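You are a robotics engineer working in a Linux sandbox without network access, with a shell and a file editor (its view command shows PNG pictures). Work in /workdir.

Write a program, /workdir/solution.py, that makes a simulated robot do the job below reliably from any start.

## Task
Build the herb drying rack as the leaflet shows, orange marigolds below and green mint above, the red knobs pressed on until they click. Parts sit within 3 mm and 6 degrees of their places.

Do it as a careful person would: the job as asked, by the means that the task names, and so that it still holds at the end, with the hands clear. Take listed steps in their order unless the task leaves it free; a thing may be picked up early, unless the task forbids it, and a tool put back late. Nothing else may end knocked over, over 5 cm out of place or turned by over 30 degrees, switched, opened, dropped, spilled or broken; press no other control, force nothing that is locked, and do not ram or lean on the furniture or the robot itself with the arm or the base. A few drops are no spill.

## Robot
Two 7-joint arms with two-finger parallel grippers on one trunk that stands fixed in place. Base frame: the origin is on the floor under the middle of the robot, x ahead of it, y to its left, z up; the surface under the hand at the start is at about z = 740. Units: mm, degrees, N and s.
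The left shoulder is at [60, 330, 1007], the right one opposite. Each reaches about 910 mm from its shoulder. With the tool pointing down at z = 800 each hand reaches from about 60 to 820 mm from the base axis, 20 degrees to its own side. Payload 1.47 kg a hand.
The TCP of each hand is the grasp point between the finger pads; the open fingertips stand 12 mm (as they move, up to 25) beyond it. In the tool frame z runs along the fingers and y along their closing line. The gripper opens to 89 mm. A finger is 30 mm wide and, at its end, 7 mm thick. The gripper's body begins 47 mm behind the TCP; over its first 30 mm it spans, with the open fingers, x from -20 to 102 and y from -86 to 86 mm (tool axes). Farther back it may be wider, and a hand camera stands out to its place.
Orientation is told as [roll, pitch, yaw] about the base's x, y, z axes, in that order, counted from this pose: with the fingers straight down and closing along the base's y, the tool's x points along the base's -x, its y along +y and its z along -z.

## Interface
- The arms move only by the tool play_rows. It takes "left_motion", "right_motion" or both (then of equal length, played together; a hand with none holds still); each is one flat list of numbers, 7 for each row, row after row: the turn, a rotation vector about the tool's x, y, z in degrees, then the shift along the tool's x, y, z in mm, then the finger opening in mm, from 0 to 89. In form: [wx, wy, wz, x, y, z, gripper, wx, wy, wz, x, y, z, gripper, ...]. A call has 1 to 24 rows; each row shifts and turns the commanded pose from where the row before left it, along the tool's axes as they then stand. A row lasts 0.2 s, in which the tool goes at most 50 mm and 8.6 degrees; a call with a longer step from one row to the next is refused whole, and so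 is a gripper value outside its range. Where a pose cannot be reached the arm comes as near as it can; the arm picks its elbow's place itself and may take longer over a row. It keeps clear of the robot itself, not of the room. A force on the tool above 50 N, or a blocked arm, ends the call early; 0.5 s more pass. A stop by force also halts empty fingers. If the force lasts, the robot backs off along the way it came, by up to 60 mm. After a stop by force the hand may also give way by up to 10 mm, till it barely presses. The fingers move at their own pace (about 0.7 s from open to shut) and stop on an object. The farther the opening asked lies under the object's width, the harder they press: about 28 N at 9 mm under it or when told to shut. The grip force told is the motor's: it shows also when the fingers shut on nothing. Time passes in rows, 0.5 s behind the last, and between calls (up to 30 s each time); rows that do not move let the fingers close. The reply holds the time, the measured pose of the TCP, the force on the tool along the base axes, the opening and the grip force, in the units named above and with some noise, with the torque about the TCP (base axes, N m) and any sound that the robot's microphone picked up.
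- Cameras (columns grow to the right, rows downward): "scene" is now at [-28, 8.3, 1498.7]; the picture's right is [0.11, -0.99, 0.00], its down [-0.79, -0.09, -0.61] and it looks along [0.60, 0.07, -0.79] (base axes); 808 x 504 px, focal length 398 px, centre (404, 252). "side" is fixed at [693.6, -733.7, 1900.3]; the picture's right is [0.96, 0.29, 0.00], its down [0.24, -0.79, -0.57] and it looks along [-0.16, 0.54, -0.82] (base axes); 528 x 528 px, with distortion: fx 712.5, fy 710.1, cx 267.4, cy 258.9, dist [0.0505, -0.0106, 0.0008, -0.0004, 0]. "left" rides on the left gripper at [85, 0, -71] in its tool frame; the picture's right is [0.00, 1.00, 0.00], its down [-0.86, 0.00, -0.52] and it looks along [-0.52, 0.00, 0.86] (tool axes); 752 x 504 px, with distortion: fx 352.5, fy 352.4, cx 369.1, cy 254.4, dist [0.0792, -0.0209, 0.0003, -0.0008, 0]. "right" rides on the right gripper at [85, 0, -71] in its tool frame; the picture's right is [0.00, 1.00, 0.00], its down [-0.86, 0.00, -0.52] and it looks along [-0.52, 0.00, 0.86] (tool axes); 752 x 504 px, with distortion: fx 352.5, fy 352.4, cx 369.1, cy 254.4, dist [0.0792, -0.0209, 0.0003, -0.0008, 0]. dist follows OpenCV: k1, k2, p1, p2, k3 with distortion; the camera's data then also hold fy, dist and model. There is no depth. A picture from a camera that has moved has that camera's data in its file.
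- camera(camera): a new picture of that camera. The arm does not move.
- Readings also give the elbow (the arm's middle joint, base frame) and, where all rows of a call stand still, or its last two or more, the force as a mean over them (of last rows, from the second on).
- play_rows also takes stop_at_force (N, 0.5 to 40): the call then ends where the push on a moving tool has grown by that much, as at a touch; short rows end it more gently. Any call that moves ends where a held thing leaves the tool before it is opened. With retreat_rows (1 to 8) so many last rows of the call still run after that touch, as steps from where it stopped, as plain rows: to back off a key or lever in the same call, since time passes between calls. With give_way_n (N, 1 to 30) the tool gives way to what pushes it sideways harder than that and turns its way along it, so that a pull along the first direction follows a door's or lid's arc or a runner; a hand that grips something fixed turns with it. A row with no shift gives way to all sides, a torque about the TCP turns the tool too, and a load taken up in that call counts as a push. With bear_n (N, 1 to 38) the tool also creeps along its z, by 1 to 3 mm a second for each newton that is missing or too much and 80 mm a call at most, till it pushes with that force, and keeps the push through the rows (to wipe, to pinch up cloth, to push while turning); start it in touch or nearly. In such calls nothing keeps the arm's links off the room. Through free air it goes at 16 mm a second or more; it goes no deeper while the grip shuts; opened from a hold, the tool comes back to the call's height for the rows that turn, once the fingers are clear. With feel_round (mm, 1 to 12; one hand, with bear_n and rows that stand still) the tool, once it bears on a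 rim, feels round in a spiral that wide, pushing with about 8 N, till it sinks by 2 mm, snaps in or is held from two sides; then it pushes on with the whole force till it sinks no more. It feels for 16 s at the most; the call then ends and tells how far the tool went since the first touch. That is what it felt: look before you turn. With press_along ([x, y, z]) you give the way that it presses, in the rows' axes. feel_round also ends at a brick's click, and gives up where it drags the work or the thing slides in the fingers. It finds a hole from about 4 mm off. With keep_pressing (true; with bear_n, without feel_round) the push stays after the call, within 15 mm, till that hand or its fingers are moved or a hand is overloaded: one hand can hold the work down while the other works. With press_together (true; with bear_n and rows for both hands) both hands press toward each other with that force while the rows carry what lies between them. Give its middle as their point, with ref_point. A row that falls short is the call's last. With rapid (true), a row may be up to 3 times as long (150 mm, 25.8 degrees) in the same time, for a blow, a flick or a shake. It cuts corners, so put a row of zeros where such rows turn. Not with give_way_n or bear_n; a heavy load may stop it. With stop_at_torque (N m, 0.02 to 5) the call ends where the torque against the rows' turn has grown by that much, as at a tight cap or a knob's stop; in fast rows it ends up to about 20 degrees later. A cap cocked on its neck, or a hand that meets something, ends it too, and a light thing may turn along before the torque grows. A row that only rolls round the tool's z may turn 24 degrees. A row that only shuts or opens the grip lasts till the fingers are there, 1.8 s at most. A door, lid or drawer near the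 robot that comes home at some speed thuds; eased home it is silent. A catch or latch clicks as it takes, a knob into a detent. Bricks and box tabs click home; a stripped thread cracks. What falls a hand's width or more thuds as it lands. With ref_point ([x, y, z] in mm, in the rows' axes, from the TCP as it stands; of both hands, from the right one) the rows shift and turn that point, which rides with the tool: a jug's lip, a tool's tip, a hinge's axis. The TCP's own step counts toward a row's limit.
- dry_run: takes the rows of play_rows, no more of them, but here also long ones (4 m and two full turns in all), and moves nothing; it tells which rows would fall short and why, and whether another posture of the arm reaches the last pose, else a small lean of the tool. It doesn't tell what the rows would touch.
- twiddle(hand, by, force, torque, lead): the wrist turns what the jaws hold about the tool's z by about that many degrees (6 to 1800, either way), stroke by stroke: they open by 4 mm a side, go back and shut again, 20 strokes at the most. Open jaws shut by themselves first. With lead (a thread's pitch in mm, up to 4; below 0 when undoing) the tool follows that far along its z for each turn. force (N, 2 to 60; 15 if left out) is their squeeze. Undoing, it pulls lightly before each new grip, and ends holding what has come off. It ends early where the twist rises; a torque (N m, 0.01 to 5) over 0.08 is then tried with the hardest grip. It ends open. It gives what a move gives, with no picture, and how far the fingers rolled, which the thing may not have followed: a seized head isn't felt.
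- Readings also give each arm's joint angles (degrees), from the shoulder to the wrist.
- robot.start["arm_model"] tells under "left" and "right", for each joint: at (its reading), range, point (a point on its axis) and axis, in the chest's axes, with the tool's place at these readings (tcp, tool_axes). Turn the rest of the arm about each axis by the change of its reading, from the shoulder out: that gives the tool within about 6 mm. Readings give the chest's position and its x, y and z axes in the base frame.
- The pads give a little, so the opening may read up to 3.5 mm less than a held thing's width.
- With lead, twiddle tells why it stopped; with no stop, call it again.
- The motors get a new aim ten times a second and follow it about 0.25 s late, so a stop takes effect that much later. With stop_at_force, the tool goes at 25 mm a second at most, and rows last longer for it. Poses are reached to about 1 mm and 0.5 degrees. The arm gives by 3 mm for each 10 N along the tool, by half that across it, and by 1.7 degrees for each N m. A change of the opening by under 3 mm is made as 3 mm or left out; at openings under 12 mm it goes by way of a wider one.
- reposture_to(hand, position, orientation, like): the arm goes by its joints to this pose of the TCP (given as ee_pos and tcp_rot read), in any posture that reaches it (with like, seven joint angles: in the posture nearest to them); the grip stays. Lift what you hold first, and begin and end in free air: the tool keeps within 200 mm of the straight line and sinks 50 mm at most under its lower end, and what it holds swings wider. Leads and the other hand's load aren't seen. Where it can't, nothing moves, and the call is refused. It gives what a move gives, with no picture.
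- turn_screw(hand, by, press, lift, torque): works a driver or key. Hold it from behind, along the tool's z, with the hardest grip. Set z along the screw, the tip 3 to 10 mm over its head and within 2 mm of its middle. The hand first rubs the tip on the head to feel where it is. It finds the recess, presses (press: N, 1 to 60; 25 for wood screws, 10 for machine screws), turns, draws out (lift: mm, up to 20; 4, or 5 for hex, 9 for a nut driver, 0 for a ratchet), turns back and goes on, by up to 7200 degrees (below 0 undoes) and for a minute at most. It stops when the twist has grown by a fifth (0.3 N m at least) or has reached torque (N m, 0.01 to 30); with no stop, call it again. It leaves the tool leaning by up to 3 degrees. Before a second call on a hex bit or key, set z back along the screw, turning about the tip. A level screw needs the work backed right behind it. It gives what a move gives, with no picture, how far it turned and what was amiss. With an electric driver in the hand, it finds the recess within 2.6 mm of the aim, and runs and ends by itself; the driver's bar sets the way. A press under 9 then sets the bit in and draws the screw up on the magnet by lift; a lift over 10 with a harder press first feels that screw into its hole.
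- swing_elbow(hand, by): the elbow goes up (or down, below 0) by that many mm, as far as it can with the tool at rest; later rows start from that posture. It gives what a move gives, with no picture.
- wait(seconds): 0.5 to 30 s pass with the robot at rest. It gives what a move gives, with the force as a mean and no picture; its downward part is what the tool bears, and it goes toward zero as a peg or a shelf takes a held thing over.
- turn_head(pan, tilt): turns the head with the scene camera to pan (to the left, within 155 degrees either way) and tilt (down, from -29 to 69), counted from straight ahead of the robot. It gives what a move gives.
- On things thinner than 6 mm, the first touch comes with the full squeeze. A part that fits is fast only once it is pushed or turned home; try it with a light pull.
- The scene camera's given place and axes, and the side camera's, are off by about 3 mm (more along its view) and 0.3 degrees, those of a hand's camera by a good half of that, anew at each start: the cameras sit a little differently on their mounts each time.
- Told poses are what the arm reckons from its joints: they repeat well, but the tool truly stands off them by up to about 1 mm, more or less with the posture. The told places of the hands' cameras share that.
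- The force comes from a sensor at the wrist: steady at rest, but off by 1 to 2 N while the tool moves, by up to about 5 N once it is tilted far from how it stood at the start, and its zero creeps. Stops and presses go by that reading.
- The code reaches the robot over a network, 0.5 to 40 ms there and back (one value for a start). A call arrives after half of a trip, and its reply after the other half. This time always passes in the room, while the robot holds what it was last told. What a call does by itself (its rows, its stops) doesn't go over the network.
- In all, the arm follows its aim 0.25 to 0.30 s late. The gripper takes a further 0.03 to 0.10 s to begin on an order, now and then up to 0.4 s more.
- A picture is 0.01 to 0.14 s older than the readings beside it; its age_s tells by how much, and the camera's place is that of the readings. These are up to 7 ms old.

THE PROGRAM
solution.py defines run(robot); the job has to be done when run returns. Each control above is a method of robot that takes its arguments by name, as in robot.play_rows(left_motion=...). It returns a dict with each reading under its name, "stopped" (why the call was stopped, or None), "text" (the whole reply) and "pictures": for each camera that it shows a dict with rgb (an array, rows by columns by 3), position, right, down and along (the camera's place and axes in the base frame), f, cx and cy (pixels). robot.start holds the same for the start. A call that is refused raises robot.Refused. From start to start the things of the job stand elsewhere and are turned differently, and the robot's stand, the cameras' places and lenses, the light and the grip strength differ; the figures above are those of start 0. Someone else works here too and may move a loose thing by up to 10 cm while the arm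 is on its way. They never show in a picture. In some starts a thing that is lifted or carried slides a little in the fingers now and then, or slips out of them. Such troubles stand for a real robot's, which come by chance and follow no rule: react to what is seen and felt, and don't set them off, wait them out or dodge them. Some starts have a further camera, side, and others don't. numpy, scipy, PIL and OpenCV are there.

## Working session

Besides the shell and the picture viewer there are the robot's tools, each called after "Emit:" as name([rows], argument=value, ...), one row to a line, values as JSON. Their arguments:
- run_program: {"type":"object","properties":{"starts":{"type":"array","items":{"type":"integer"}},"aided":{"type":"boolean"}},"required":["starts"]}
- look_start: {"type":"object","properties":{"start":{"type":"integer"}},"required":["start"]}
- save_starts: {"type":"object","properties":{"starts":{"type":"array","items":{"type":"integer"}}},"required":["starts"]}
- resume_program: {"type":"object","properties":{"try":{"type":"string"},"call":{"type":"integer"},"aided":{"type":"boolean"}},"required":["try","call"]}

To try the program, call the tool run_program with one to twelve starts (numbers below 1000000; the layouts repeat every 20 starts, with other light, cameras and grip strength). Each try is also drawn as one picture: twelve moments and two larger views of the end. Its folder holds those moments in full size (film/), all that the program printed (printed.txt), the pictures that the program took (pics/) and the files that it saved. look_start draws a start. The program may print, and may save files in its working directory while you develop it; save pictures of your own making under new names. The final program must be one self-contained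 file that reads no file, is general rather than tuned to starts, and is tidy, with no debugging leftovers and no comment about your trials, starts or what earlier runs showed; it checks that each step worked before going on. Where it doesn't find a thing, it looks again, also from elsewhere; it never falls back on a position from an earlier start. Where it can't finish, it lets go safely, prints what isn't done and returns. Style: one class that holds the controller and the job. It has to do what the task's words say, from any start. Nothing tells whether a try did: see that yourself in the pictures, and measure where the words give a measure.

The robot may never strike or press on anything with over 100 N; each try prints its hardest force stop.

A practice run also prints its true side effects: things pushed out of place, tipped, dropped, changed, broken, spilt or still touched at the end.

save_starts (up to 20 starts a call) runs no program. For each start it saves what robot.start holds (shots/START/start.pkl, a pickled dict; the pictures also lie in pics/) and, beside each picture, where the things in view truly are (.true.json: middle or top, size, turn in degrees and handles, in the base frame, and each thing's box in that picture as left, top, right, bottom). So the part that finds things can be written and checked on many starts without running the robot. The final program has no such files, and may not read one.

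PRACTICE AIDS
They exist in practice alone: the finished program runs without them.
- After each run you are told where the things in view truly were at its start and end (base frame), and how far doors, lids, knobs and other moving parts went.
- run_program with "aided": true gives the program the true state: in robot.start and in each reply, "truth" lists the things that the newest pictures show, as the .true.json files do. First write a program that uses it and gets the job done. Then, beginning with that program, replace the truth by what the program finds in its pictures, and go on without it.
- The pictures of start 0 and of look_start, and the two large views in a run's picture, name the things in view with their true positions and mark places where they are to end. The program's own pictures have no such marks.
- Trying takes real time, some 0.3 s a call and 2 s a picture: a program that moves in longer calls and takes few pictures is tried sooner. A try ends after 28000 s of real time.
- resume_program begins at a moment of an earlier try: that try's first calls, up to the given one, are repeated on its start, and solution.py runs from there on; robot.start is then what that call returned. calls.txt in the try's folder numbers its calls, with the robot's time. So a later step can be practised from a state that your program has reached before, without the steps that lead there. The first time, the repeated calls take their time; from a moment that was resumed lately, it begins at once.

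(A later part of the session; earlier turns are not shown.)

```bash
cd /workdir && cat dev/base.py dev/base2.py dev/camu.py dev/mont.py dev/t_fit0.py summ.py; ls runs; ls shots/0 shots/0/pics; cat shots/0/pics/*left.true.json | head -80
```

```text
import numpy as np, cv2, pickle, time
from scipy.spatial.transform import Rotation as Rot
R0=np.diag([-1.,1.,-1.])
def rpy(r): return Rot.from_euler('xyz',r,degrees=True).as_matrix()@R0
def to_rpy(R): return Rot.from_matrix(R@R0.T).as_euler('xyz',degrees=True)
class X:
    def __init__(s,robot):
        s.robot=robot; s.r=robot.start; s.grip={'left':89,'right':89}; s.log=[]
    def pose(s,h): return np.array(s.r[h+'_ee_pos'],float), rpy(s.r[h+'_tcp_rot'])
    def call(s,name,show=False,**kw):
        t=time.time()
        r=getattr(s.robot,name)(**kw)
        if 'left_ee_pos' in r: s.r=r
        if show: print(name,r['text'],list(r.keys()),list(r.get('pictures',{}).keys()),'real',time.time()-t)
        return r
    def rows(s,h,p1,R1,grip=None,step=40,astep=8,n=None):
        p,R=s.pose(h); g=s.grip[h] if grip is None else grip; s.grip[h]=g
        w=Rot.from_matrix(R.T@R1).as_rotvec(degrees=True); d=np.array(p1)-p
        n=n or max(1,int(np.ceil(max(np.linalg.norm(d)/step,np.linalg.norm(w)/astep))))
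        out=[]
        for i in range(n):
            out.append([*(w/n),*(R.T@d/n),g]); R=R@Rot.from_rotvec(w/n,degrees=True).as_matrix()
        return out
    def go(s,h,p1,rot,grip=None,step=40,show=False,**kw):
        R1=rpy(rot) if np.ndim(rot)==1 else rot
        rows=s.rows(h,p1,R1,grip,step)
        for i in range(0,len(rows),24):
            r=s.call('play_rows',show=show,**{h+'_motion':[float(v) for x in rows[i:i+24] for v in x]},**kw)
            if r['stopped']: break
        print(h,'to',np.round(p1,1),np.round(to_rpy(R1),1),'->',r[h+'_ee_pos'],r[h+'_tcp_rot'],'F',r[h+'_ft_force'],'w',r[h+'_grip_width'],r[h+'_grasp_force'],'q',r[h+'_joint angles'],r['stopped'],'t',r['time_s'])
        return r
    def setgrip(s,h,g,show=False):
        s.grip[h]=g
        r=s.call('play_rows',show=show,**{h+'_motion':[0,0,0,0,0,0,g]})
        print(h,'grip',g,'->',r[h+'_grip_width'],r[h+'_grasp_force'],r[h+'_ft_force'],r[h+'_ee_pos'],'t',r['time_s'])
        return r
    def snap(s,c,tag='',show=False):
        r=s.call('camera',show=show,camera=c)
        s.log.append((tag,c,r)); print('snap',len(s.log)-1,tag,c)
        return r
    def save(s): pickle.dump(s.log,open('log.pkl','wb'))
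    def things(s,name):
        return [t for t in s.robot.start['truth'] if t['name']==name]
class Y(X):
    def __init__(s,robot):
        super().__init__(robot); s.cmd={h:s.pose(h) for h in('left','right')}
    def rows(s,h,p1,R1,grip=None,step=40,astep=8,n=None):
        p,R=s.cmd[h]; g=s.grip[h] if grip is None else grip; s.grip[h]=g
        w=Rot.from_matrix(R.T@R1).as_rotvec(degrees=True); d=np.array(p1)-p
        n=n or max(1,int(np.ceil(max(np.linalg.norm(d)/step,np.linalg.norm(w)/astep))))
        out=[]
        for i in range(n):
            out.append([*(w/n),*(R.T@d/n),g]); R=R@Rot.from_rotvec(w/n,degrees=True).as_matrix()
        s.cmd[h]=(np.array(p1,float),R1)
        return out
    def go(s,h,p1,rot,grip=None,step=40,show=False,**kw):
        R1=rpy(rot) if np.ndim(rot)==1 else rot
        rows=s.rows(h,p1,R1,grip,step)
        for i in range(0,len(rows),24):
            r=s.call('play_rows',**{h+'_motion':[float(v) for x in rows[i:i+24] for v in x]},**kw)
            if r['stopped']: break
        p,R=s.pose(h)
        extra=r['text'].split('head pan')[1].split('\n',1)[1:] 
        print(h,'to',np.round(p1,1),'err',np.round(p-p1,1),np.round(Rot.from_matrix(R@R1.T).as_rotvec(degrees=True),1),'F',r[h+'_ft_force'],'T',r[h+'_ft_torque'],'w',r[h+'_grip_width'],'J7',r[h+'_joint angles'][6],'elb',r[h+'_elbow'][2],'t',r['time_s'],kw or '',extra,[l for l in r['text'].split('\n') if 'sound' in l or 'heard' in l])
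        if r['stopped'] or 'bear_n' in kw or 'give_way_n' in kw: s.cmd[h]=(p,R1)
        return r
    def snap(s,c,tag='',show=False):
        r=s.call('camera',camera=c)
        s.log.append((tag,c,r,dict(s.r))); print('snap',len(s.log)-1,tag,c)
        return r
import numpy as np, cv2
def project(c,P):
    P=np.asarray(P,float); d=P-c['position']
    z=d@c['along']; x=(d@c['right'])/z; y=(d@c['down'])/z
    k1,k2,p1,p2,k3=c.get('dist',[0]*5)
    r2=x*x+y*y; s=1+r2*(k1+r2*(k2+r2*k3))
    xd=x*s+2*p1*x*y+p2*(r2+2*x*x); yd=y*s+p1*(r2+2*y*y)+2*p2*x*y
    return np.stack([c['f']*xd+c['cx'],c.get('fy',c['f'])*yd+c['cy']],-1)
def rect(c,o,ex,ey,xr,yr,sc,grid=10):
    xs=np.arange(xr[0],xr[1],1/sc); ys=np.arange(yr[0],yr[1],1/sc)
    X,Y=np.meshgrid(xs,ys); P=o+X[...,None]*ex+Y[...,None]*ey
    uv=project(c,P).astype(np.float32)
    im=cv2.remap(c['rgb'],uv[...,0],uv[...,1],cv2.INTER_CUBIC)
    im=(255*(im/255.)**.7).astype(np.uint8)
    ov=im.copy()
    for g in range(int(np.ceil(xr[0]/grid))*grid,xr[1],grid):
        u=int(round((g-xr[0])*sc)); cv2.line(ov,(u,0),(u,im.shape[0]),(0,255,255),1); cv2.putText(im,str(g),(u+2,12),0,.4,(255,0,255),1)
    for g in range(int(np.ceil(yr[0]/grid))*grid,yr[1],grid):
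        u=int(round((g-yr[0])*sc)); cv2.line(ov,(0,u),(im.shape[1],u),(0,255,255),1); cv2.putText(im,str(g),(2,u-2),0,.4,(255,0,255),1)
    return cv2.addWeighted(im,.75,ov,.25,0)
def hcat(L):
    h=max(i.shape[0] for i in L); return np.hstack([np.pad(i,((0,h-i.shape[0]),(0,4),(0,0))) for i in L])
def vcat(L):
    w=max(i.shape[1] for i in L); return np.vstack([np.pad(i,((0,4),(0,w-i.shape[1]),(0,0))) for i in L])
def save(im,f='/tmp/m.png'): cv2.imwrite(f,im[...,::-1])
import sys
from PIL import Image
def mont(files,cols,out='/tmp/m.png',scale=1,crop=None):
    ims=[Image.open(f).convert('RGB') for f in files]
    if crop: ims=[i.crop(crop) for i in ims]
    ims=[i.resize((int(i.width*scale),int(i.height*scale)),Image.LANCZOS) for i in ims]
    w=max(i.width for i in ims);h=max(i.height for i in ims)
    W=Image.new('RGB',(w*cols,h*((len(ims)+cols-1)//cols)))
    for j,i in enumerate(ims): W.paste(i,((j%cols)*w,(j//cols)*h))
    W.save(out)
if __name__=='__main__':
    mont(sys.argv[3:],int(sys.argv[1]),scale=float(sys.argv[2]))
import sys; sys.path[:0]=['dev','src']
from a_geom import *
from camu import *
import pickle, json
from scipy.optimize import least_squares
def sample(img,uv): return cv2.remap(img,uv[...,0].astype(np.float32),uv[...,1].astype(np.float32),cv2.INTER_LINEAR,borderMode=cv2.BORDER_REPLICATE)
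def measure(c,P,T,reach):
    uv=project(c,P); t=unit(project(c,P+T*.1)-uv); n=t[:,::-1]*(1,-1)
    s=np.arange(-reach-1,reach+1.01,.5)
    g=uv[:,None]+s[None,:,None]*n[:,None]
    pr=sum(sample(c['img'],g+k*t[:,None]) for k in (-1,0,1))/3
    gr=np.linalg.norm(pr[:,2:]-pr[:,:-2],axis=2); s=s[1:-1]
    sc=gr[:,1:-1]*((gr[:,1:-1]>=gr[:,2:])&(gr[:,1:-1]>=gr[:,:-2]))*np.exp(-.5*(s[1:-1]/reach/.7)**2)
    k=sc.argmax(1)+1; i=np.arange(len(k)); a,b,d=gr[i,k-1],gr[i,k],gr[i,k+1]
    off=s[k]+.25*(a-d)/np.minimum(a-2*b+d,-1e-6)
    ok=(sc.max(1)>3)&(uv[:,0]>4)&(uv[:,0]<747)&(uv[:,1]>4)&(uv[:,1]<499)
    return uv+n*off[:,None],n,ok*np.minimum(b/15,1)
def fingers(w):
    e=12+np.sqrt(55**2-(35.5-(89-w)/2)**2)-42
    return [block((-16,16),sorted((s*w/2,s*(w/2+15))),(e-80,e)) for s in (-1,1)]
C=pose((85,0,-71),np.array([[0,1,0],[-.856,0,-.5168],[-.5168,0,.856]]).T)
def toolof(c): return pose(c['position'],np.c_[c['right'],c['down'],c['along']])@inverse(C)
def fit(c,shape,M,sig,w=89,reaches=(10,6,3,2,2),sp=2):
    c['img']=cv2.GaussianBlur(c['rgb'].astype(np.float32),(0,0),.6)
    x=np.zeros(6); Tl=inverse(toolof(c))
    for r in reaches:
        N=M@pose(x[3:]*sig[3:],rotation(x[:3]*sig[:3]))
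        P,T=outline(shape,apply(inverse(N),c['position']),sp)
        ok=~hidden(fingers(w),apply(Tl@N,P),apply(Tl,c['position']),1.); P=P[ok];T=T[ok]
        q,n,wt=measure(c,apply(N,P),T@N[:3,:3].T,r)
        f=lambda x:np.r_[wt*((project(c,apply(M@pose(x[3:]*sig[3:],rotation(x[:3]*sig[:3])),P))-q)*n).sum(1),x*.5]
        x=least_squares(f,x,loss='cauchy',f_scale=r/4).x
    N=M@pose(x[3:]*sig[3:],rotation(x[:3]*sig[:3]))
    return N,project(c,apply(N,P)),q,wt,x*sig,np.median(np.abs(f(x)[:-6][wt>.5]))
def show(c,uv,q,wt,size=600):
    uv=uv[wt>0];q=q[wt>0]
    lo=np.maximum(uv.min(0)-8,0).astype(int); hi=np.minimum(uv.max(0)+8,[752,504]).astype(int); s=size/max(hi-lo)
    im=cv2.resize(c['rgb'][lo[1]:hi[1],lo[0]:hi[0]],None,fx=s,fy=s,interpolation=cv2.INTER_CUBIC)
    im=(255*(im/255.)**.7).astype(np.uint8)
    for a in uv: cv2.circle(im,tuple((((a-lo+.5)*s-.5)*16).astype(int)),20,(255,0,255),-1,cv2.LINE_AA,4)
    return im
if __name__=='__main__':
    L2=pickle.load(open('runs/002_start0/log.pkl','rb')); L3=pickle.load(open('runs/003_start0/log.pkl','rb'))
    ims=[]
    S=np.array([.3,.3,5,5,5,5.])
    for L,i,k,M,w,size in [(L2,1,'long',standing(417,-114),89,500),(L2,12,'short',standing(441,300),89,500),(L2,11,'short',standing(441,300),89,500),(L2,13,'knob',standing(427,-281),89,400),(L2,2,'knob',standing(414,-25),89,400),(L2,9,'base',standing(609,178,120),89,900),(L3,6,'mint',standing(597,-169,-77),45,900)]:
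        c=L[i][2]['pictures'][L[i][1]]
        N,uv,q,wt,x,e=fit(c,SHAPES[k],M,S,w); print(k,i,x.round(2),e); ims.append(show(c,uv,q,wt,size))
    save(vcat([hcat(ims[:5]),hcat(ims[5:])]))
import pickle, json, glob, numpy as np
for i in range(20):
    s=pickle.load(open(f'shots/{i}/start.pkl','rb'))
    th={}
    for f in glob.glob(f'shots/{i}/pics/*.true.json'):
        for t in json.load(open(f))['things']:
            th[(t['name'],tuple(t['centre']))]=t
    print('---',i,s['left_ee_pos'],s['right_ee_pos'],s['left_tcp_rot'],s['right_tcp_rot'],s['head pan, tilt'],s['chest position'],list(s.get('pictures',{k:0 for k in s if k in('scene','side','left','right')}).keys()))
    names=sorted(set(k[0] for k in th))
    for n in names:
        L=[t for k,t in th.items() if k[0]==n]
        print('  ',n,L[0]['size'],L[0]['foot_top_z'],[(int(t['centre'][0]),int(t['centre'][1]),int(t['yaw']))+((t['tilt'],) if t['tilt'] else ()) for t in L])
002_start0
003_start0
004_start0
005_start12
006_start12
shots/0:
pics
start.pkl

shots/0/pics:
000_left.json
000_left.png
000_left.true.json
000_right.json
000_right.png
000_right.true.json
000_scene.json
000_scene.png
000_scene.true.json
000_side.json
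000_side.png
000_side.true.json
{"time_s": 0.0, "things": [{"name": "drying rack base", "centre": [609.0, 178.0, 758.0], "size": [212.0, 152.0, 37.0], "yaw": 120.0, "tilt": 0, "foot_top_z": [740.0, 777.0], "box": [132, 198, 361, 367]}, {"name": "marigold screen", "centre": [727.0, 424.0, 753.0], "size": [200.0, 140.0, 26.0], "yaw": 161.0, "tilt": 0, "foot_top_z": [740.0, 766.0], "handles": [[727.0, 424.0, 759.0]], "box": [378, 290, 527, 419]}, {"name": "mint screen", "centre": [596.0, -170.0, 753.0], "size": [200.0, 140.0, 26.0], "yaw": -77.0, "tilt": 0, "foot_top_z": [740.0, 766.0], "handles": [[596.0, -170.0, 759.0]], "box": [-24, 214, 62, 329]}, {"name": "short post", "centre": [418.0, 125.0, 780.0], "size": [21.0, 21.0, 81.0], "yaw": -42.0, "tilt": 0, "foot_top_z": [740.0, 821.0], "box": [102, 109, 176, 152]}, {"name": "long post", "centre": [489.0, 419.0, 789.0], "size": [21.0, 21.0, 98.0], "yaw": -121.0, "tilt": 0, "foot_top_z": [740.0, 838.0], "box": [456, 187, 500, 247]}, {"name": "short post", "centre": [425.0, 202.0, 780.0], "size": [21.0, 21.0, 81.0], "yaw": 36.0, "tilt": 0, "foot_top_z": [740.0, 821.0], "box": [212, 121, 261, 163]}, {"name": "long post", "centre": [417.0, -114.0, 789.0], "size": [21.0, 21.0, 98.0], "yaw": -104.0, "tilt": 0, "foot_top_z": [740.0, 838.0]}, {"name": "short post", "centre": [441.0, 300.0, 780.0], "size": [21.0, 21.0, 81.0], "yaw": -68.0, "tilt": 0, "foot_top_z": [740.0, 821.0], "box": [338, 140, 363, 184]}, {"name": "long post", "centre": [548.0, 418.0, 789.0], "size": [21.0, 21.0, 98.0], "yaw": -113.0, "tilt": 0, "foot_top_z": [740.0, 838.0], "box": [448, 237, 487, 302]}, {"name": "short post", "centre": [641.0, 7.0, 780.0], "size": [21.0, 21.0, 81.0], "yaw": 88.0, "tilt": 0, "foot_top_z": [740.0, 821.0], "box": [67, 303, 129, 363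]}, {"name": "long post", "centre": [555.0, -347.0, 789.0], "size": [21.0, 21.0, 98.0], "yaw": -56.0, "tilt": 0, "foot_top_z": [740.0, 838.0]}, {"name": "post knob", "centre": [427.0, -281.0, 754.0], "size": [24.0, 24.0, 28.0], "yaw": 136.0, "tilt": 0, "foot_top_z": [740.0, 768.0]}, {"name": "post knob", "centre": [407.0, 79.0, 754.0], "size": [24.0, 24.0, 28.0], "yaw": -176.0, "tilt": 0, "foot_top_z": [740.0, 768.0], "box": [73, 97, 118, 129]}, {"name": "post knob", "centre": [350.0, 149.0, 754.0], "size": [24.0, 24.0, 28.0], "yaw": 32.0, "tilt": 0, "foot_top_z": [740.0, 768.0], "box": [135, 15, 179, 54]}, {"name": "post knob", "centre": [414.0, -25.0, 754.0], "size": [24.0, 24.0, 28.0], "yaw": 168.0, "tilt": 0, "foot_top_z": [740.0, 768.0], "box": [-26, 102, 1, 133]}]}
```

```bash
cd /workdir && python3 summ.py | cut -c1-260; python3 dev/mont.py 2 1 shots/0/pics/000_scene.png shots/0/pics/000_left.png shots/0/pics/000_right.png shots/0/pics/000_side.png
```

```text
--- 0 [429.5, 318.1, 1023.5] [381.1, -89.4, 1077.9] [0.1, -0.1, 0.1] [0.0, 0.0, 0.0] [6.4, 52.6] [-0.1, -0.1, 1007.1] ['scene', 'right', 'left', 'side']
   drying rack base [212.0, 152.0, 37.0] [740.0, 777.0] [(609, 178, 120)]
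   long post [21.0, 21.0, 98.0] [740.0, 838.0] [(489, 419, -121), (417, -114, -104), (548, 418, -113), (555, -347, -56)]
   marigold screen [200.0, 140.0, 26.0] [740.0, 766.0] [(727, 424, 161)]
   mint screen [200.0, 140.0, 26.0] [740.0, 766.0] [(596, -170, -77)]
   post knob [24.0, 24.0, 28.0] [740.0, 768.0] [(427, -281, 136), (407, 79, -176), (350, 149, 32), (414, -25, 168)]
   short post [21.0, 21.0, 81.0] [740.0, 821.0] [(418, 125, -42), (425, 202, 36), (441, 300, -68), (641, 7, 88)]
--- 1 [412.4, 339.3, 1026.1] [461.0, -39.5, 997.9] [0.0, 0.0, 0.0] [0.2, 0.0, -0.1] [10.4, 56.0] [0.1, 0.1, 1006.9] ['scene', 'right', 'left', 'side']
   drying rack base [212.0, 152.0, 37.0] [740.0, 777.0] [(553, 117, 16)]
   leaflet [420.0, 193.0, 265.0] [740.0, 1005.0] [(820, 48, -91)]
   long post [21.0, 21.0, 98.0] [740.0, 838.0] [(440, 391, -85), (403, -89, -65), (483, 464, -124), (367, -255, -87)]
   marigold screen [200.0, 140.0, 26.0] [740.0, 766.0] [(637, 385, -95)]
   mint screen [200.0, 140.0, 26.0] [740.0, 766.0] [(585, -214, -71)]
   post knob [24.0, 24.0, 28.0] [740.0, 768.0] [(363, 425, 11), (494, 329, 152), (399, 199, 99), (286, 65, 140)]
   short post [21.0, 21.0, 81.0] [740.0, 821.0] [(423, 536, 35), (337, 68, -49), (399, 77, 175), (650, -16, -140)]
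--- 2 [469.0, 323.4, 1014.7] [449.7, -107.5, 1008.1] [-0.2, -0.1, 0.1] [-0.1, 0.1, 0.0] [8.6, 56.9] [-0.1, -0.0, 1006.9] ['scene', 'right', 'left', 'side']
   drying rack base [212.0, 152.0, 37.0] [740.0, 777.0] [(488, 72, 176)]
   leaflet [420.0, 193.0, 265.0] [740.0, 1005.0] [(776, 148, -86)]
   long post [21.0, 21.0, 98.0] [740.0, 838.0] [(427, 471, -78), (529, -67, -77), (404, 394, -63), (417, -125, -104)]
   marigold screen [200.0, 140.0, 26.0] [740.0, 766.0] [(616, 492, 11)]
   mint screen [200.0, 140.0, 26.0] [740.0, 766.0] [(582, -279, 27)]
   post knob [24.0, 24.0, 28.0] [740.0, 768.0] [(413, 202, -12), (631, 220, -81), (360, -50, -86), (618, -43, 41)]
   short post [21.0, 21.0, 81.0] [740.0, 821.0] [(581, 234, -56), (273, 52, -95), (341, 293, -15), (514, 235, -79)]
--- 3 [460.1, 446.0, 1028.4] [461.9, -23.7, 1011.0] [0.0, 0.0, 0.0] [0.0, 0.0, 0.0] [7.0, 55.4] [-0.1, -0.1, 1007.0] ['scene', 'right', 'left', 'side']
   drying rack base [212.0, 152.0, 37.0] [740.0, 777.0] [(520, 112, -95)]
   leaflet [420.0, 193.0, 265.0] [740.0, 1005.0] [(796, 26, -88)]
   long post [21.0, 21.0, 98.0] [740.0, 838.0] [(413, 436, -96), (446, -28, -71), (358, 493, -60), (298, -169, -97)]
   marigold screen [200.0, 140.0, 26.0] [740.0, 766.0] [(551, 470, 79)]
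   mint screen [200.0, 140.0, 26.0] [740.0, 766.0] [(545, -269, 180)]
   post knob [24.0, 24.0, 28.0] [740.0, 768.0] [(395, -35, -150), (409, 267, 155), (340, 7, -115), (278, 204, -180)]
   short post [21.0, 21.0, 81.0] [740.0, 821.0] [(277, 406, -6), (318, -101, -148), (641, 230, -36), (344, 218, -119)]
--- 4 [422.4, 327.9, 1011.7] [455.4, -82.6, 998.6] [0.0, -0.1, 0.1] [0.0, 0.0, 0.0] [12.5, 53.1] [-0.3, 0.1, 1006.9] ['scene', 'right', 'left', 'side']
   drying rack base [212.0, 152.0, 37.0] [740.0, 777.0] [(553, 173, 79)]
   long post [21.0, 21.0, 98.0] [740.0, 838.0] [(450, 469, -111), (450, -182, -102), (448, 411, -127), (506, -212, -97)]
   marigold screen [200.0, 140.0, 26.0] [740.0, 766.0] [(618, 453, 26)]
   mint screen [200.0, 140.0, 26.0] [740.0, 766.0] [(616, -88, 5)]
   post knob [24.0, 24.0, 28.0] [740.0, 768.0] [(446, 550, 108), (466, 351, -159), (368, 382, 179), (366, 68, -94)]
   short post [21.0, 21.0, 81.0] [740.0, 821.0] [(414, 85, -5), (428, -227, 154), (693, 249, -89), (379, -90, 43)]
--- 5 [548.1, 320.9, 997.3] [443.1, -133.9, 1024.2] [0.0, 0.0, 0.1] [0.1, -0.2, 0.1] [14.6, 55.5] [0.1, -0.2, 1007.0] ['scene', 'right', 'left', 'side']
   drying rack base [212.0, 152.0, 37.0] [740.0, 777.0] [(567, 183, -74)]
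   leaflet [420.0, 193.0, 265.0] [740.0, 1005.0] [(825, 225, -88)]
   long post [21.0, 21.0, 98.0] [740.0, 838.0] [(381, 467, -66), (416, -172, -71), (379, 544, -78), (456, -276, -89)]
   marigold screen [200.0, 140.0, 26.0] [740.0, 766.0] [(549, 472, -99)]
   mint screen [200.0, 140.0, 26.0] [740.0, 766.0] [(623, -203, -164)]
   post knob [24.0, 24.0, 28.0] [740.0, 768.0] [(288, 98, 173), (406, 363, -103), (435, 187, 1), (332, 264, -89)]
   short post [21.0, 21.0, 81.0] [740.0, 821.0] [(408, 75, -155), (336, -21, 56), (325, 364, 28), (414, -84, -173)]
--- 6 [391.5, 246.6, 1068.0] [381.4, -90.1, 1083.9] [0.0, -0.1, 0.0] [0.0, -0.1, 0.0] [9.4, 52.9] [0.2, -0.3, 1007.2] ['scene', 'right', 'left', 'side']
   drying rack base [212.0, 152.0, 37.0] [740.0, 777.0] [(620, 140, -90)]
   long post [21.0, 21.0, 98.0] [740.0, 838.0] [(628, 405, -62), (391, -102, -58), (504, 465, -106), (530, -208, -86)]
   marigold screen [200.0, 140.0, 26.0] [740.0, 766.0] [(826, 460, -174)]
   mint screen [200.0, 140.0, 26.0] [740.0, 766.0] [(699, -167, 92)]
   post knob [24.0, 24.0, 28.0] [740.0, 768.0] [(466, 76, 76), (681, -17, 175), (622, 328, -15), (420, -155, 54)]
   short post [21.0, 21.0, 81.0] [740.0, 821.0] [(453, 310, 139), (429, -56, -97), (497, 139, 134), (560, -67, -3)]
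--- 7 [416.7, 202.0, 1058.2] [439.1, -146.2, 984.8] [0.0, 0.0, 0.0] [0.0, 0.0, 0.1] [15.3, 59.4] [-0.1, -0.0, 1007.0] ['scene', 'right', 'left', 'side']
   drying rack base [212.0, 152.0, 37.0] [740.0, 777.0] [(560, 126, 73)]
   long post [21.0, 21.0, 98.0] [740.0, 838.0] [(411, 275, -57), (345, -230, -127), (365, 368, -122), (384, -289, -72)]
   marigold screen [200.0, 140.0, 26.0] [740.0, 766.0] [(553, 443, -72)]
   mint screen [200.0, 140.0, 26.0] [740.0, 766.0] [(692, -260, 6)]
   post knob [24.0, 24.0, 28.0] [740.0, 768.0] [(397, 214, 0), (411, 33, 74), (304, 350, -6), (625, -93, -22)]
   short post [21.0, 21.0, 81.0] [740.0, 821.0] [(513, 293, 119), (580, -103, -30), (395, 160, -92), (352, -15, 32)]
--- 8 [494.7, 108.0, 1011.4] [408.5, -218.4, 1091.9] [0.0, 0.0, 0.0] [0.0, 0.1, 0.0] [-0.6, 56.2] [-0.1, -0.1, 1007.1] ['scene', 'right', 'left', 'side']
   drying rack base [212.0, 152.0, 37.0] [740.0, 777.0] [(520, -10, -90)]
   leaflet [420.0, 193.0, 265.0] [740.0, 1005.0] [(768, 17, -90)]
   long post [21.0, 21.0, 98.0] [740.0, 838.0] [(350, 290, -84), (508, -200, -121), (399, 339, -115), (397, -370, -58)]
   marigold screen [200.0, 140.0, 26.0] [740.0, 766.0] [(562, 286, -81)]
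   mint screen [200.0, 140.0, 26.0] [740.0, 766.0] [(661, -396, 74)]
   post knob [24.0, 24.0, 28.0] [740.0, 768.0] [(381, -93, 79), (316, -158, 143), (512, 130, -73), (314, 135, 110)]
   short post [21.0, 21.0, 81.0] [740.0, 821.0] [(311, -46, 122), (563, -172, 179), (623, 139, 114), (399, 35, 89)]
--- 9 [429.8, 172.4, 1069.4] [409.5, -216.2, 1029.0] [0.0, 0.0, 0.2] [0.0, -0.1, 0.0] [12.5, 58.4] [-0.1, 0.1, 1007.0] ['scene', 'right', 'left', 'side']
   drying rack base [212.0, 152.0, 37.0] [740.0, 777.0] [(479, 62, 95)]
   leaflet [420.0, 193.0, 265.0] [740.0, 1005.0] [(760, 13, -84)]
   long post [21.0, 21.0, 98.0] [740.0, 838.0] [(318, 386, -61), (277, -112, -56), (255, 386, -74), (424, -157, -105)]
   marigold screen [200.0, 140.0, 26.0] [740.0, 766.0] [(509, 431, -104)]
   mint screen [200.0, 140.0, 26.0] [740.0, 766.0] [(537, -174, -86)]
   post knob [24.0, 24.0, 28.0] [740.0, 768.0] [(461, 275, -115), (542, 236, 166), (352, 481, -129), (279, 89, 178)]
   short post [21.0, 21.0, 81.0] [740.0, 821.0] [(334, 4, -162), (370, -310, -120), (323, 294, -25), (370, -225, -37)]
--- 10 [434.9, 292.1, 1032.8] [428.4, -175.7, 1057.8] [0.1, 0.0, 0.0] [-0.2, -0.1, 0.2] [17.0, 56.7] [-0.1, 0.1, 1006.7] ['scene', 'right', 'left', 'side']
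   drying rack base [212.0, 152.0, 37.0] [740.0, 777.0] [(545, 155, -84)]
   leaflet [420.0, 193.0, 265.0] [740.0, 1005.0] [(802, 154, -88)]
   long post [21.0, 21.0, 98.0] [740.0, 838.0] [(510, 347, -57), (437, -31, -108), (294, 474, -70), (404, -219, -106)]
   marigold screen [200.0, 140.0, 26.0] [740.0, 766.0] [(625, 520, 49)]
   mint screen [200.0, 140.0, 26.0] [740.0, 766.0] [(605, -75, 89)]
   post knob [24.0, 24.0, 28.0] [740.0, 768.0] [(323, 197, 94), (480, 14, 175), (285, 129, 83), (377, 250, 146)]
   short post [21.0, 21.0, 81.0] [740.0, 821.0] [(363, 193, 11), (394, 8, -170), (297, 431, -159), (361, -234, -17)]
--- 11 [454.1, 277.3, 1059.2] [366.4, -137.1, 1077.0] [0.0, 0.0, 0.1] [0.2, 0.2, -0.1] [11.7, 59.1] [0.1, 0.1, 1007.1] ['scene', 'right', 'left', 'side']
   drying rack base [212.0, 152.0, 37.0] [740.0, 777.0] [(472, 195, -114)]
   leaflet [420.0, 193.0, 265.0] [740.0, 1005.0] [(726, 12, -86)]
   long post [21.0, 21.0, 98.0] [740.0, 838.0] [(283, 434, -97), (427, -203, -128), (384, 480, -128), (287, -258, -98)]
   marigold screen [200.0, 140.0, 26.0] [740.0, 766.0] [(527, 524, -108)]
   mint screen [200.0, 140.0, 26.0] [740.0, 766.0] [(499, -95, 1)]
   post knob [24.0, 24.0, 28.0] [740.0, 768.0] [(302, 287, 42), (260, 46, 175), (306, 213, 18), (293, -39, 79)]
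   short post [21.0, 21.0, 81.0] [740.0, 821.0] [(291, 159, -78), (351, -372, 124), (347, 361, 2), (248, -236, 3)]
--- 12 [430.0, 171.0, 1075.6] [438.0, -252.9, 1072.7] [0.0, 0.0, 0.0] [0.0, 0.0, 0.0] [5.3, 54.7] [-0.0, 0.1, 1007.0] ['scene', 'right', 'left', 'side']
   drying rack base [212.0, 152.0, 37.0] [740.0, 777.0] [(532, 23, 89)]
   long post [21.0, 21.0, 98.0] [740.0, 838.0] [(417, 285, -69), (416, -280, -81), (478, 401, -83), (461, -306, -108)]
   marigold screen [200.0, 140.0, 26.0] [740.0, 766.0] [(645, 375, 79)]
   mint screen [200.0, 140.0, 26.0] [740.0, 766.0] [(590, -273, -93)]
   post knob [24.0, 24.0, 28.0] [740.0, 768.0] [(298, 114, -178), (358, -105, -57), (367, 251, -89), (389, 25, -98)]
   short post [21.0, 21.0, 81.0] [740.0, 821.0] [(289, 177, 48), (403, -67, -101), (315, 308, -166), (358, 90, -11)]
--- 13 [400.4, 231.8, 1046.1] [375.8, -110.9, 1067.2] [0.0, 0.0, 0.0] [0.0, -0.1, 0.0] [4.3, 57.2] [0.2, 0.2, 1006.8] ['scene', 'right', 'left', 'side']
   drying rack base [212.0, 152.0, 37.0] [740.0, 777.0] [(482, 58, -31)]
   long post [21.0, 21.0, 98.0] [740.0, 838.0] [(434, 229, -122), (457, -256, -83), (373, 396, -96), (300, -283, -125)]
   marigold screen [200.0, 140.0, 26.0] [740.0, 766.0] [(585, 318, 84)]
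   mint screen [200.0, 140.0, 26.0] [740.0, 766.0] [(571, -254, 80)]
   post knob [24.0, 24.0, 28.0] [740.0, 768.0] [(289, 11, -35), (322, 198, 168), (316, 272, 115), (427, -439, 159)]
   short post [21.0, 21.0, 81.0] [740.0, 821.0] [(397, 285, 71), (324, -205, -31), (326, 131, 178), (400, -177, 58)]
--- 14 [431.7, 168.6, 1051.6] [395.9, -239.5, 1042.7] [0.0, -0.1, 0.1] [0.0, 0.0, 0.0] [0.9, 58.1] [0.0, 0.1, 1007.0] ['scene', 'right', 'left', 'side']
   drying rack base [212.0, 152.0, 37.0] [740.0, 777.0] [(503, 65, -74)]
   leaflet [420.0, 193.0, 265.0] [740.0, 1005.0] [(773, 89, -88)]
   long post [21.0, 21.0, 98.0] [740.0, 838.0] [(496, 270, -90), (380, -108, -73), (374, 370, -67), (452, -158, -58)]
   marigold screen [200.0, 140.0, 26.0] [740.0, 766.0] [(605, 423, 17)]
   mint screen [200.0, 140.0, 26.0] [740.0, 766.0] [(571, -183, -93)]
   post knob [24.0, 24.0, 28.0] [740.0, 768.0] [(348, 181, -83), (356, -28, -172), (423, 479, -97), (282, -100, 175)]
   short post [21.0, 21.0, 81.0] [740.0, 821.0] [(286, 176, -145), (313, -19, 83), (446, 289, -8), (332, -316, -120)]
--- 15 [439.2, 466.6, 1017.9] [390.1, -35.2, 1064.5] [0.0, 0.0, 0.1] [0.0, 0.0, 0.0] [18.6, 56.3] [0.0, -0.1, 1006.9] ['scene', 'right', 'left', 'side']
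   drying rack base [212.0, 152.0, 37.0] [740.0, 777.0] [(447, 180, 172)]
   long post [21.0, 21.0, 98.0] [740.0, 838.0] [(296, 459, -51), (379, -80, -71), (448, 575, -69), (319, -148, -94)]
   marigold screen [200.0, 140.0, 26.0] [740.0, 766.0] [(607, 500, -83)]
   mint screen [200.0, 140.0, 26.0] [740.0, 766.0] [(560, -101, -124)]
   post knob [24.0, 24.0, 28.0] [740.0, 768.0] [(374, 376, -136), (277, 277, 150), (292, -20, 60), (502, 357, 165)]
   short post [21.0, 21.0, 81.0] [740.0, 821.0] [(516, 302, -174), (646, 266, 164), (431, 447, -36), (363, 54, 58)]
--- 16 [435.0, 157.9, 1019.6] [434.2, -160.9, 1070.8] [0.0, 0.1, 0.1] [0.0, -0.1, 0.0] [0.0, 56.6] [0.2, 0.0, 1006.9] ['scene', 'right', 'left', 'side']
   drying rack base [212.0, 152.0, 37.0] [740.0, 777.0] [(544, 58, 88)]
   leaflet [420.0, 193.0, 265.0] [740.0, 1005.0] [(738, 90, -90)]
   long post [21.0, 21.0, 98.0] [740.0, 838.0] [(264, 290, -74), (293, -137, -91), (258, 428, -128), (358, -205, -90)]
   marigold screen [200.0, 140.0, 26.0] [740.0, 766.0] [(588, 460, 10)]
   mint screen [200.0, 140.0, 26.0] [740.0, 766.0] [(612, -266, 168)]
   post knob [24.0, 24.0, 28.0] [740.0, 768.0] [(399, 375, 128), (366, 33, 44), (317, 62, -120), (270, -285, -86)]
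   short post [21.0, 21.0, 81.0] [740.0, 821.0] [(316, 122, -63), (263, -333, 130), (297, 247, -94), (365, -134, -150)]
--- 17 [468.1, 317.7, 1052.2] [441.0, -140.9, 983.2] [0.0, 0.0, 0.0] [0.0, 0.0, 0.0] [12.4, 56.5] [-0.0, 0.1, 1007.0] ['scene', 'right', 'left', 'side']
   drying rack base [212.0, 152.0, 37.0] [740.0, 777.0] [(492, 232, -78)]
   leaflet [420.0, 193.0, 265.0] [740.0, 1005.0] [(780, 97, -92)]
   long post [21.0, 21.0, 98.0] [740.0, 838.0] [(323, 361, -119), (358, -34, -127), (344, 466, -118), (323, -216, -67)]
   marigold screen [200.0, 140.0, 26.0] [740.0, 766.0] [(565, 494, -13)]
   mint screen [200.0, 140.0, 26.0] [740.0, 766.0] [(526, -24, 93)]
   post knob [24.0, 24.0, 28.0] [740.0, 768.0] [(249, 488, 98), (354, -99, -11), (325, 169, 105), (313, -148, 81)]
   short post [21.0, 21.0, 81.0] [740.0, 821.0] [(240, 194, 144), (318, 51, 55), (353, 579, -8), (363, -273, -87)]
--- 18 [465.4, 242.0, 1046.4] [425.9, -181.9, 1020.8] [-0.1, 0.0, 0.0] [0.0, 0.0, 0.0] [-0.4, 55.4] [0.0, -0.0, 1007.0] ['scene', 'right', 'left', 'side']
   drying rack base [212.0, 152.0, 37.0] [740.0, 777.0] [(596, -12, 177)]
   long post [21.0, 21.0, 98.0] [740.0, 838.0] [(355, 334, -72), (467, -198, -73), (421, 287, -90), (399, -248, -60)]
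   marigold screen [200.0, 140.0, 26.0] [740.0, 766.0] [(654, 397, 42)]
   mint screen [200.0, 140.0, 26.0] [740.0, 766.0] [(587, -306, -94)]
   post knob [24.0, 24.0, 28.0] [740.0, 768.0] [(643, 123, -85), (323, 211, 169), (386, -14, -161), (522, 141, -78)]
   short post [21.0, 21.0, 81.0] [740.0, 821.0] [(387, 194, 95), (386, -185, -105), (523, 217, -6), (486, -149, -119)]
--- 19 [437.3, 152.1, 988.6] [435.1, -155.2, 1042.5] [-0.1, -0.1, 0.0] [0.1, 0.1, 0.2] [3.3, 55.2] [-0.1, -0.0, 1007.0] ['scene', 'right', 'left', 'side']
   drying rack base [212.0, 152.0, 37.0] [740.0, 777.0] [(572, 23, 166)]
   leaflet [420.0, 193.0, 265.0] [740.0, 1005.0] [(842, 86, -92)]
   long post [21.0, 21.0, 98.0] [740.0, 838.0] [(468, 287, -65), (439, -287, -69), (551, 465, -65), (505, -365, -103)]
   marigold screen [200.0, 140.0, 26.0] [740.0, 766.0] [(635, 299, 93)]
   mint screen [200.0, 140.0, 26.0] [740.0, 766.0] [(585, -214, 92)]
   post knob [24.0, 24.0, 28.0] [740.0, 768.0] [(365, 167, 152), (517, 154, -94), (471, 237, -66), (351, -206, -114)]
   short post [21.0, 21.0, 81.0] [740.0, 821.0] [(362, 232, 150), (385, -70, -158), (424, 459, -121), (336, -53, 153)]
```

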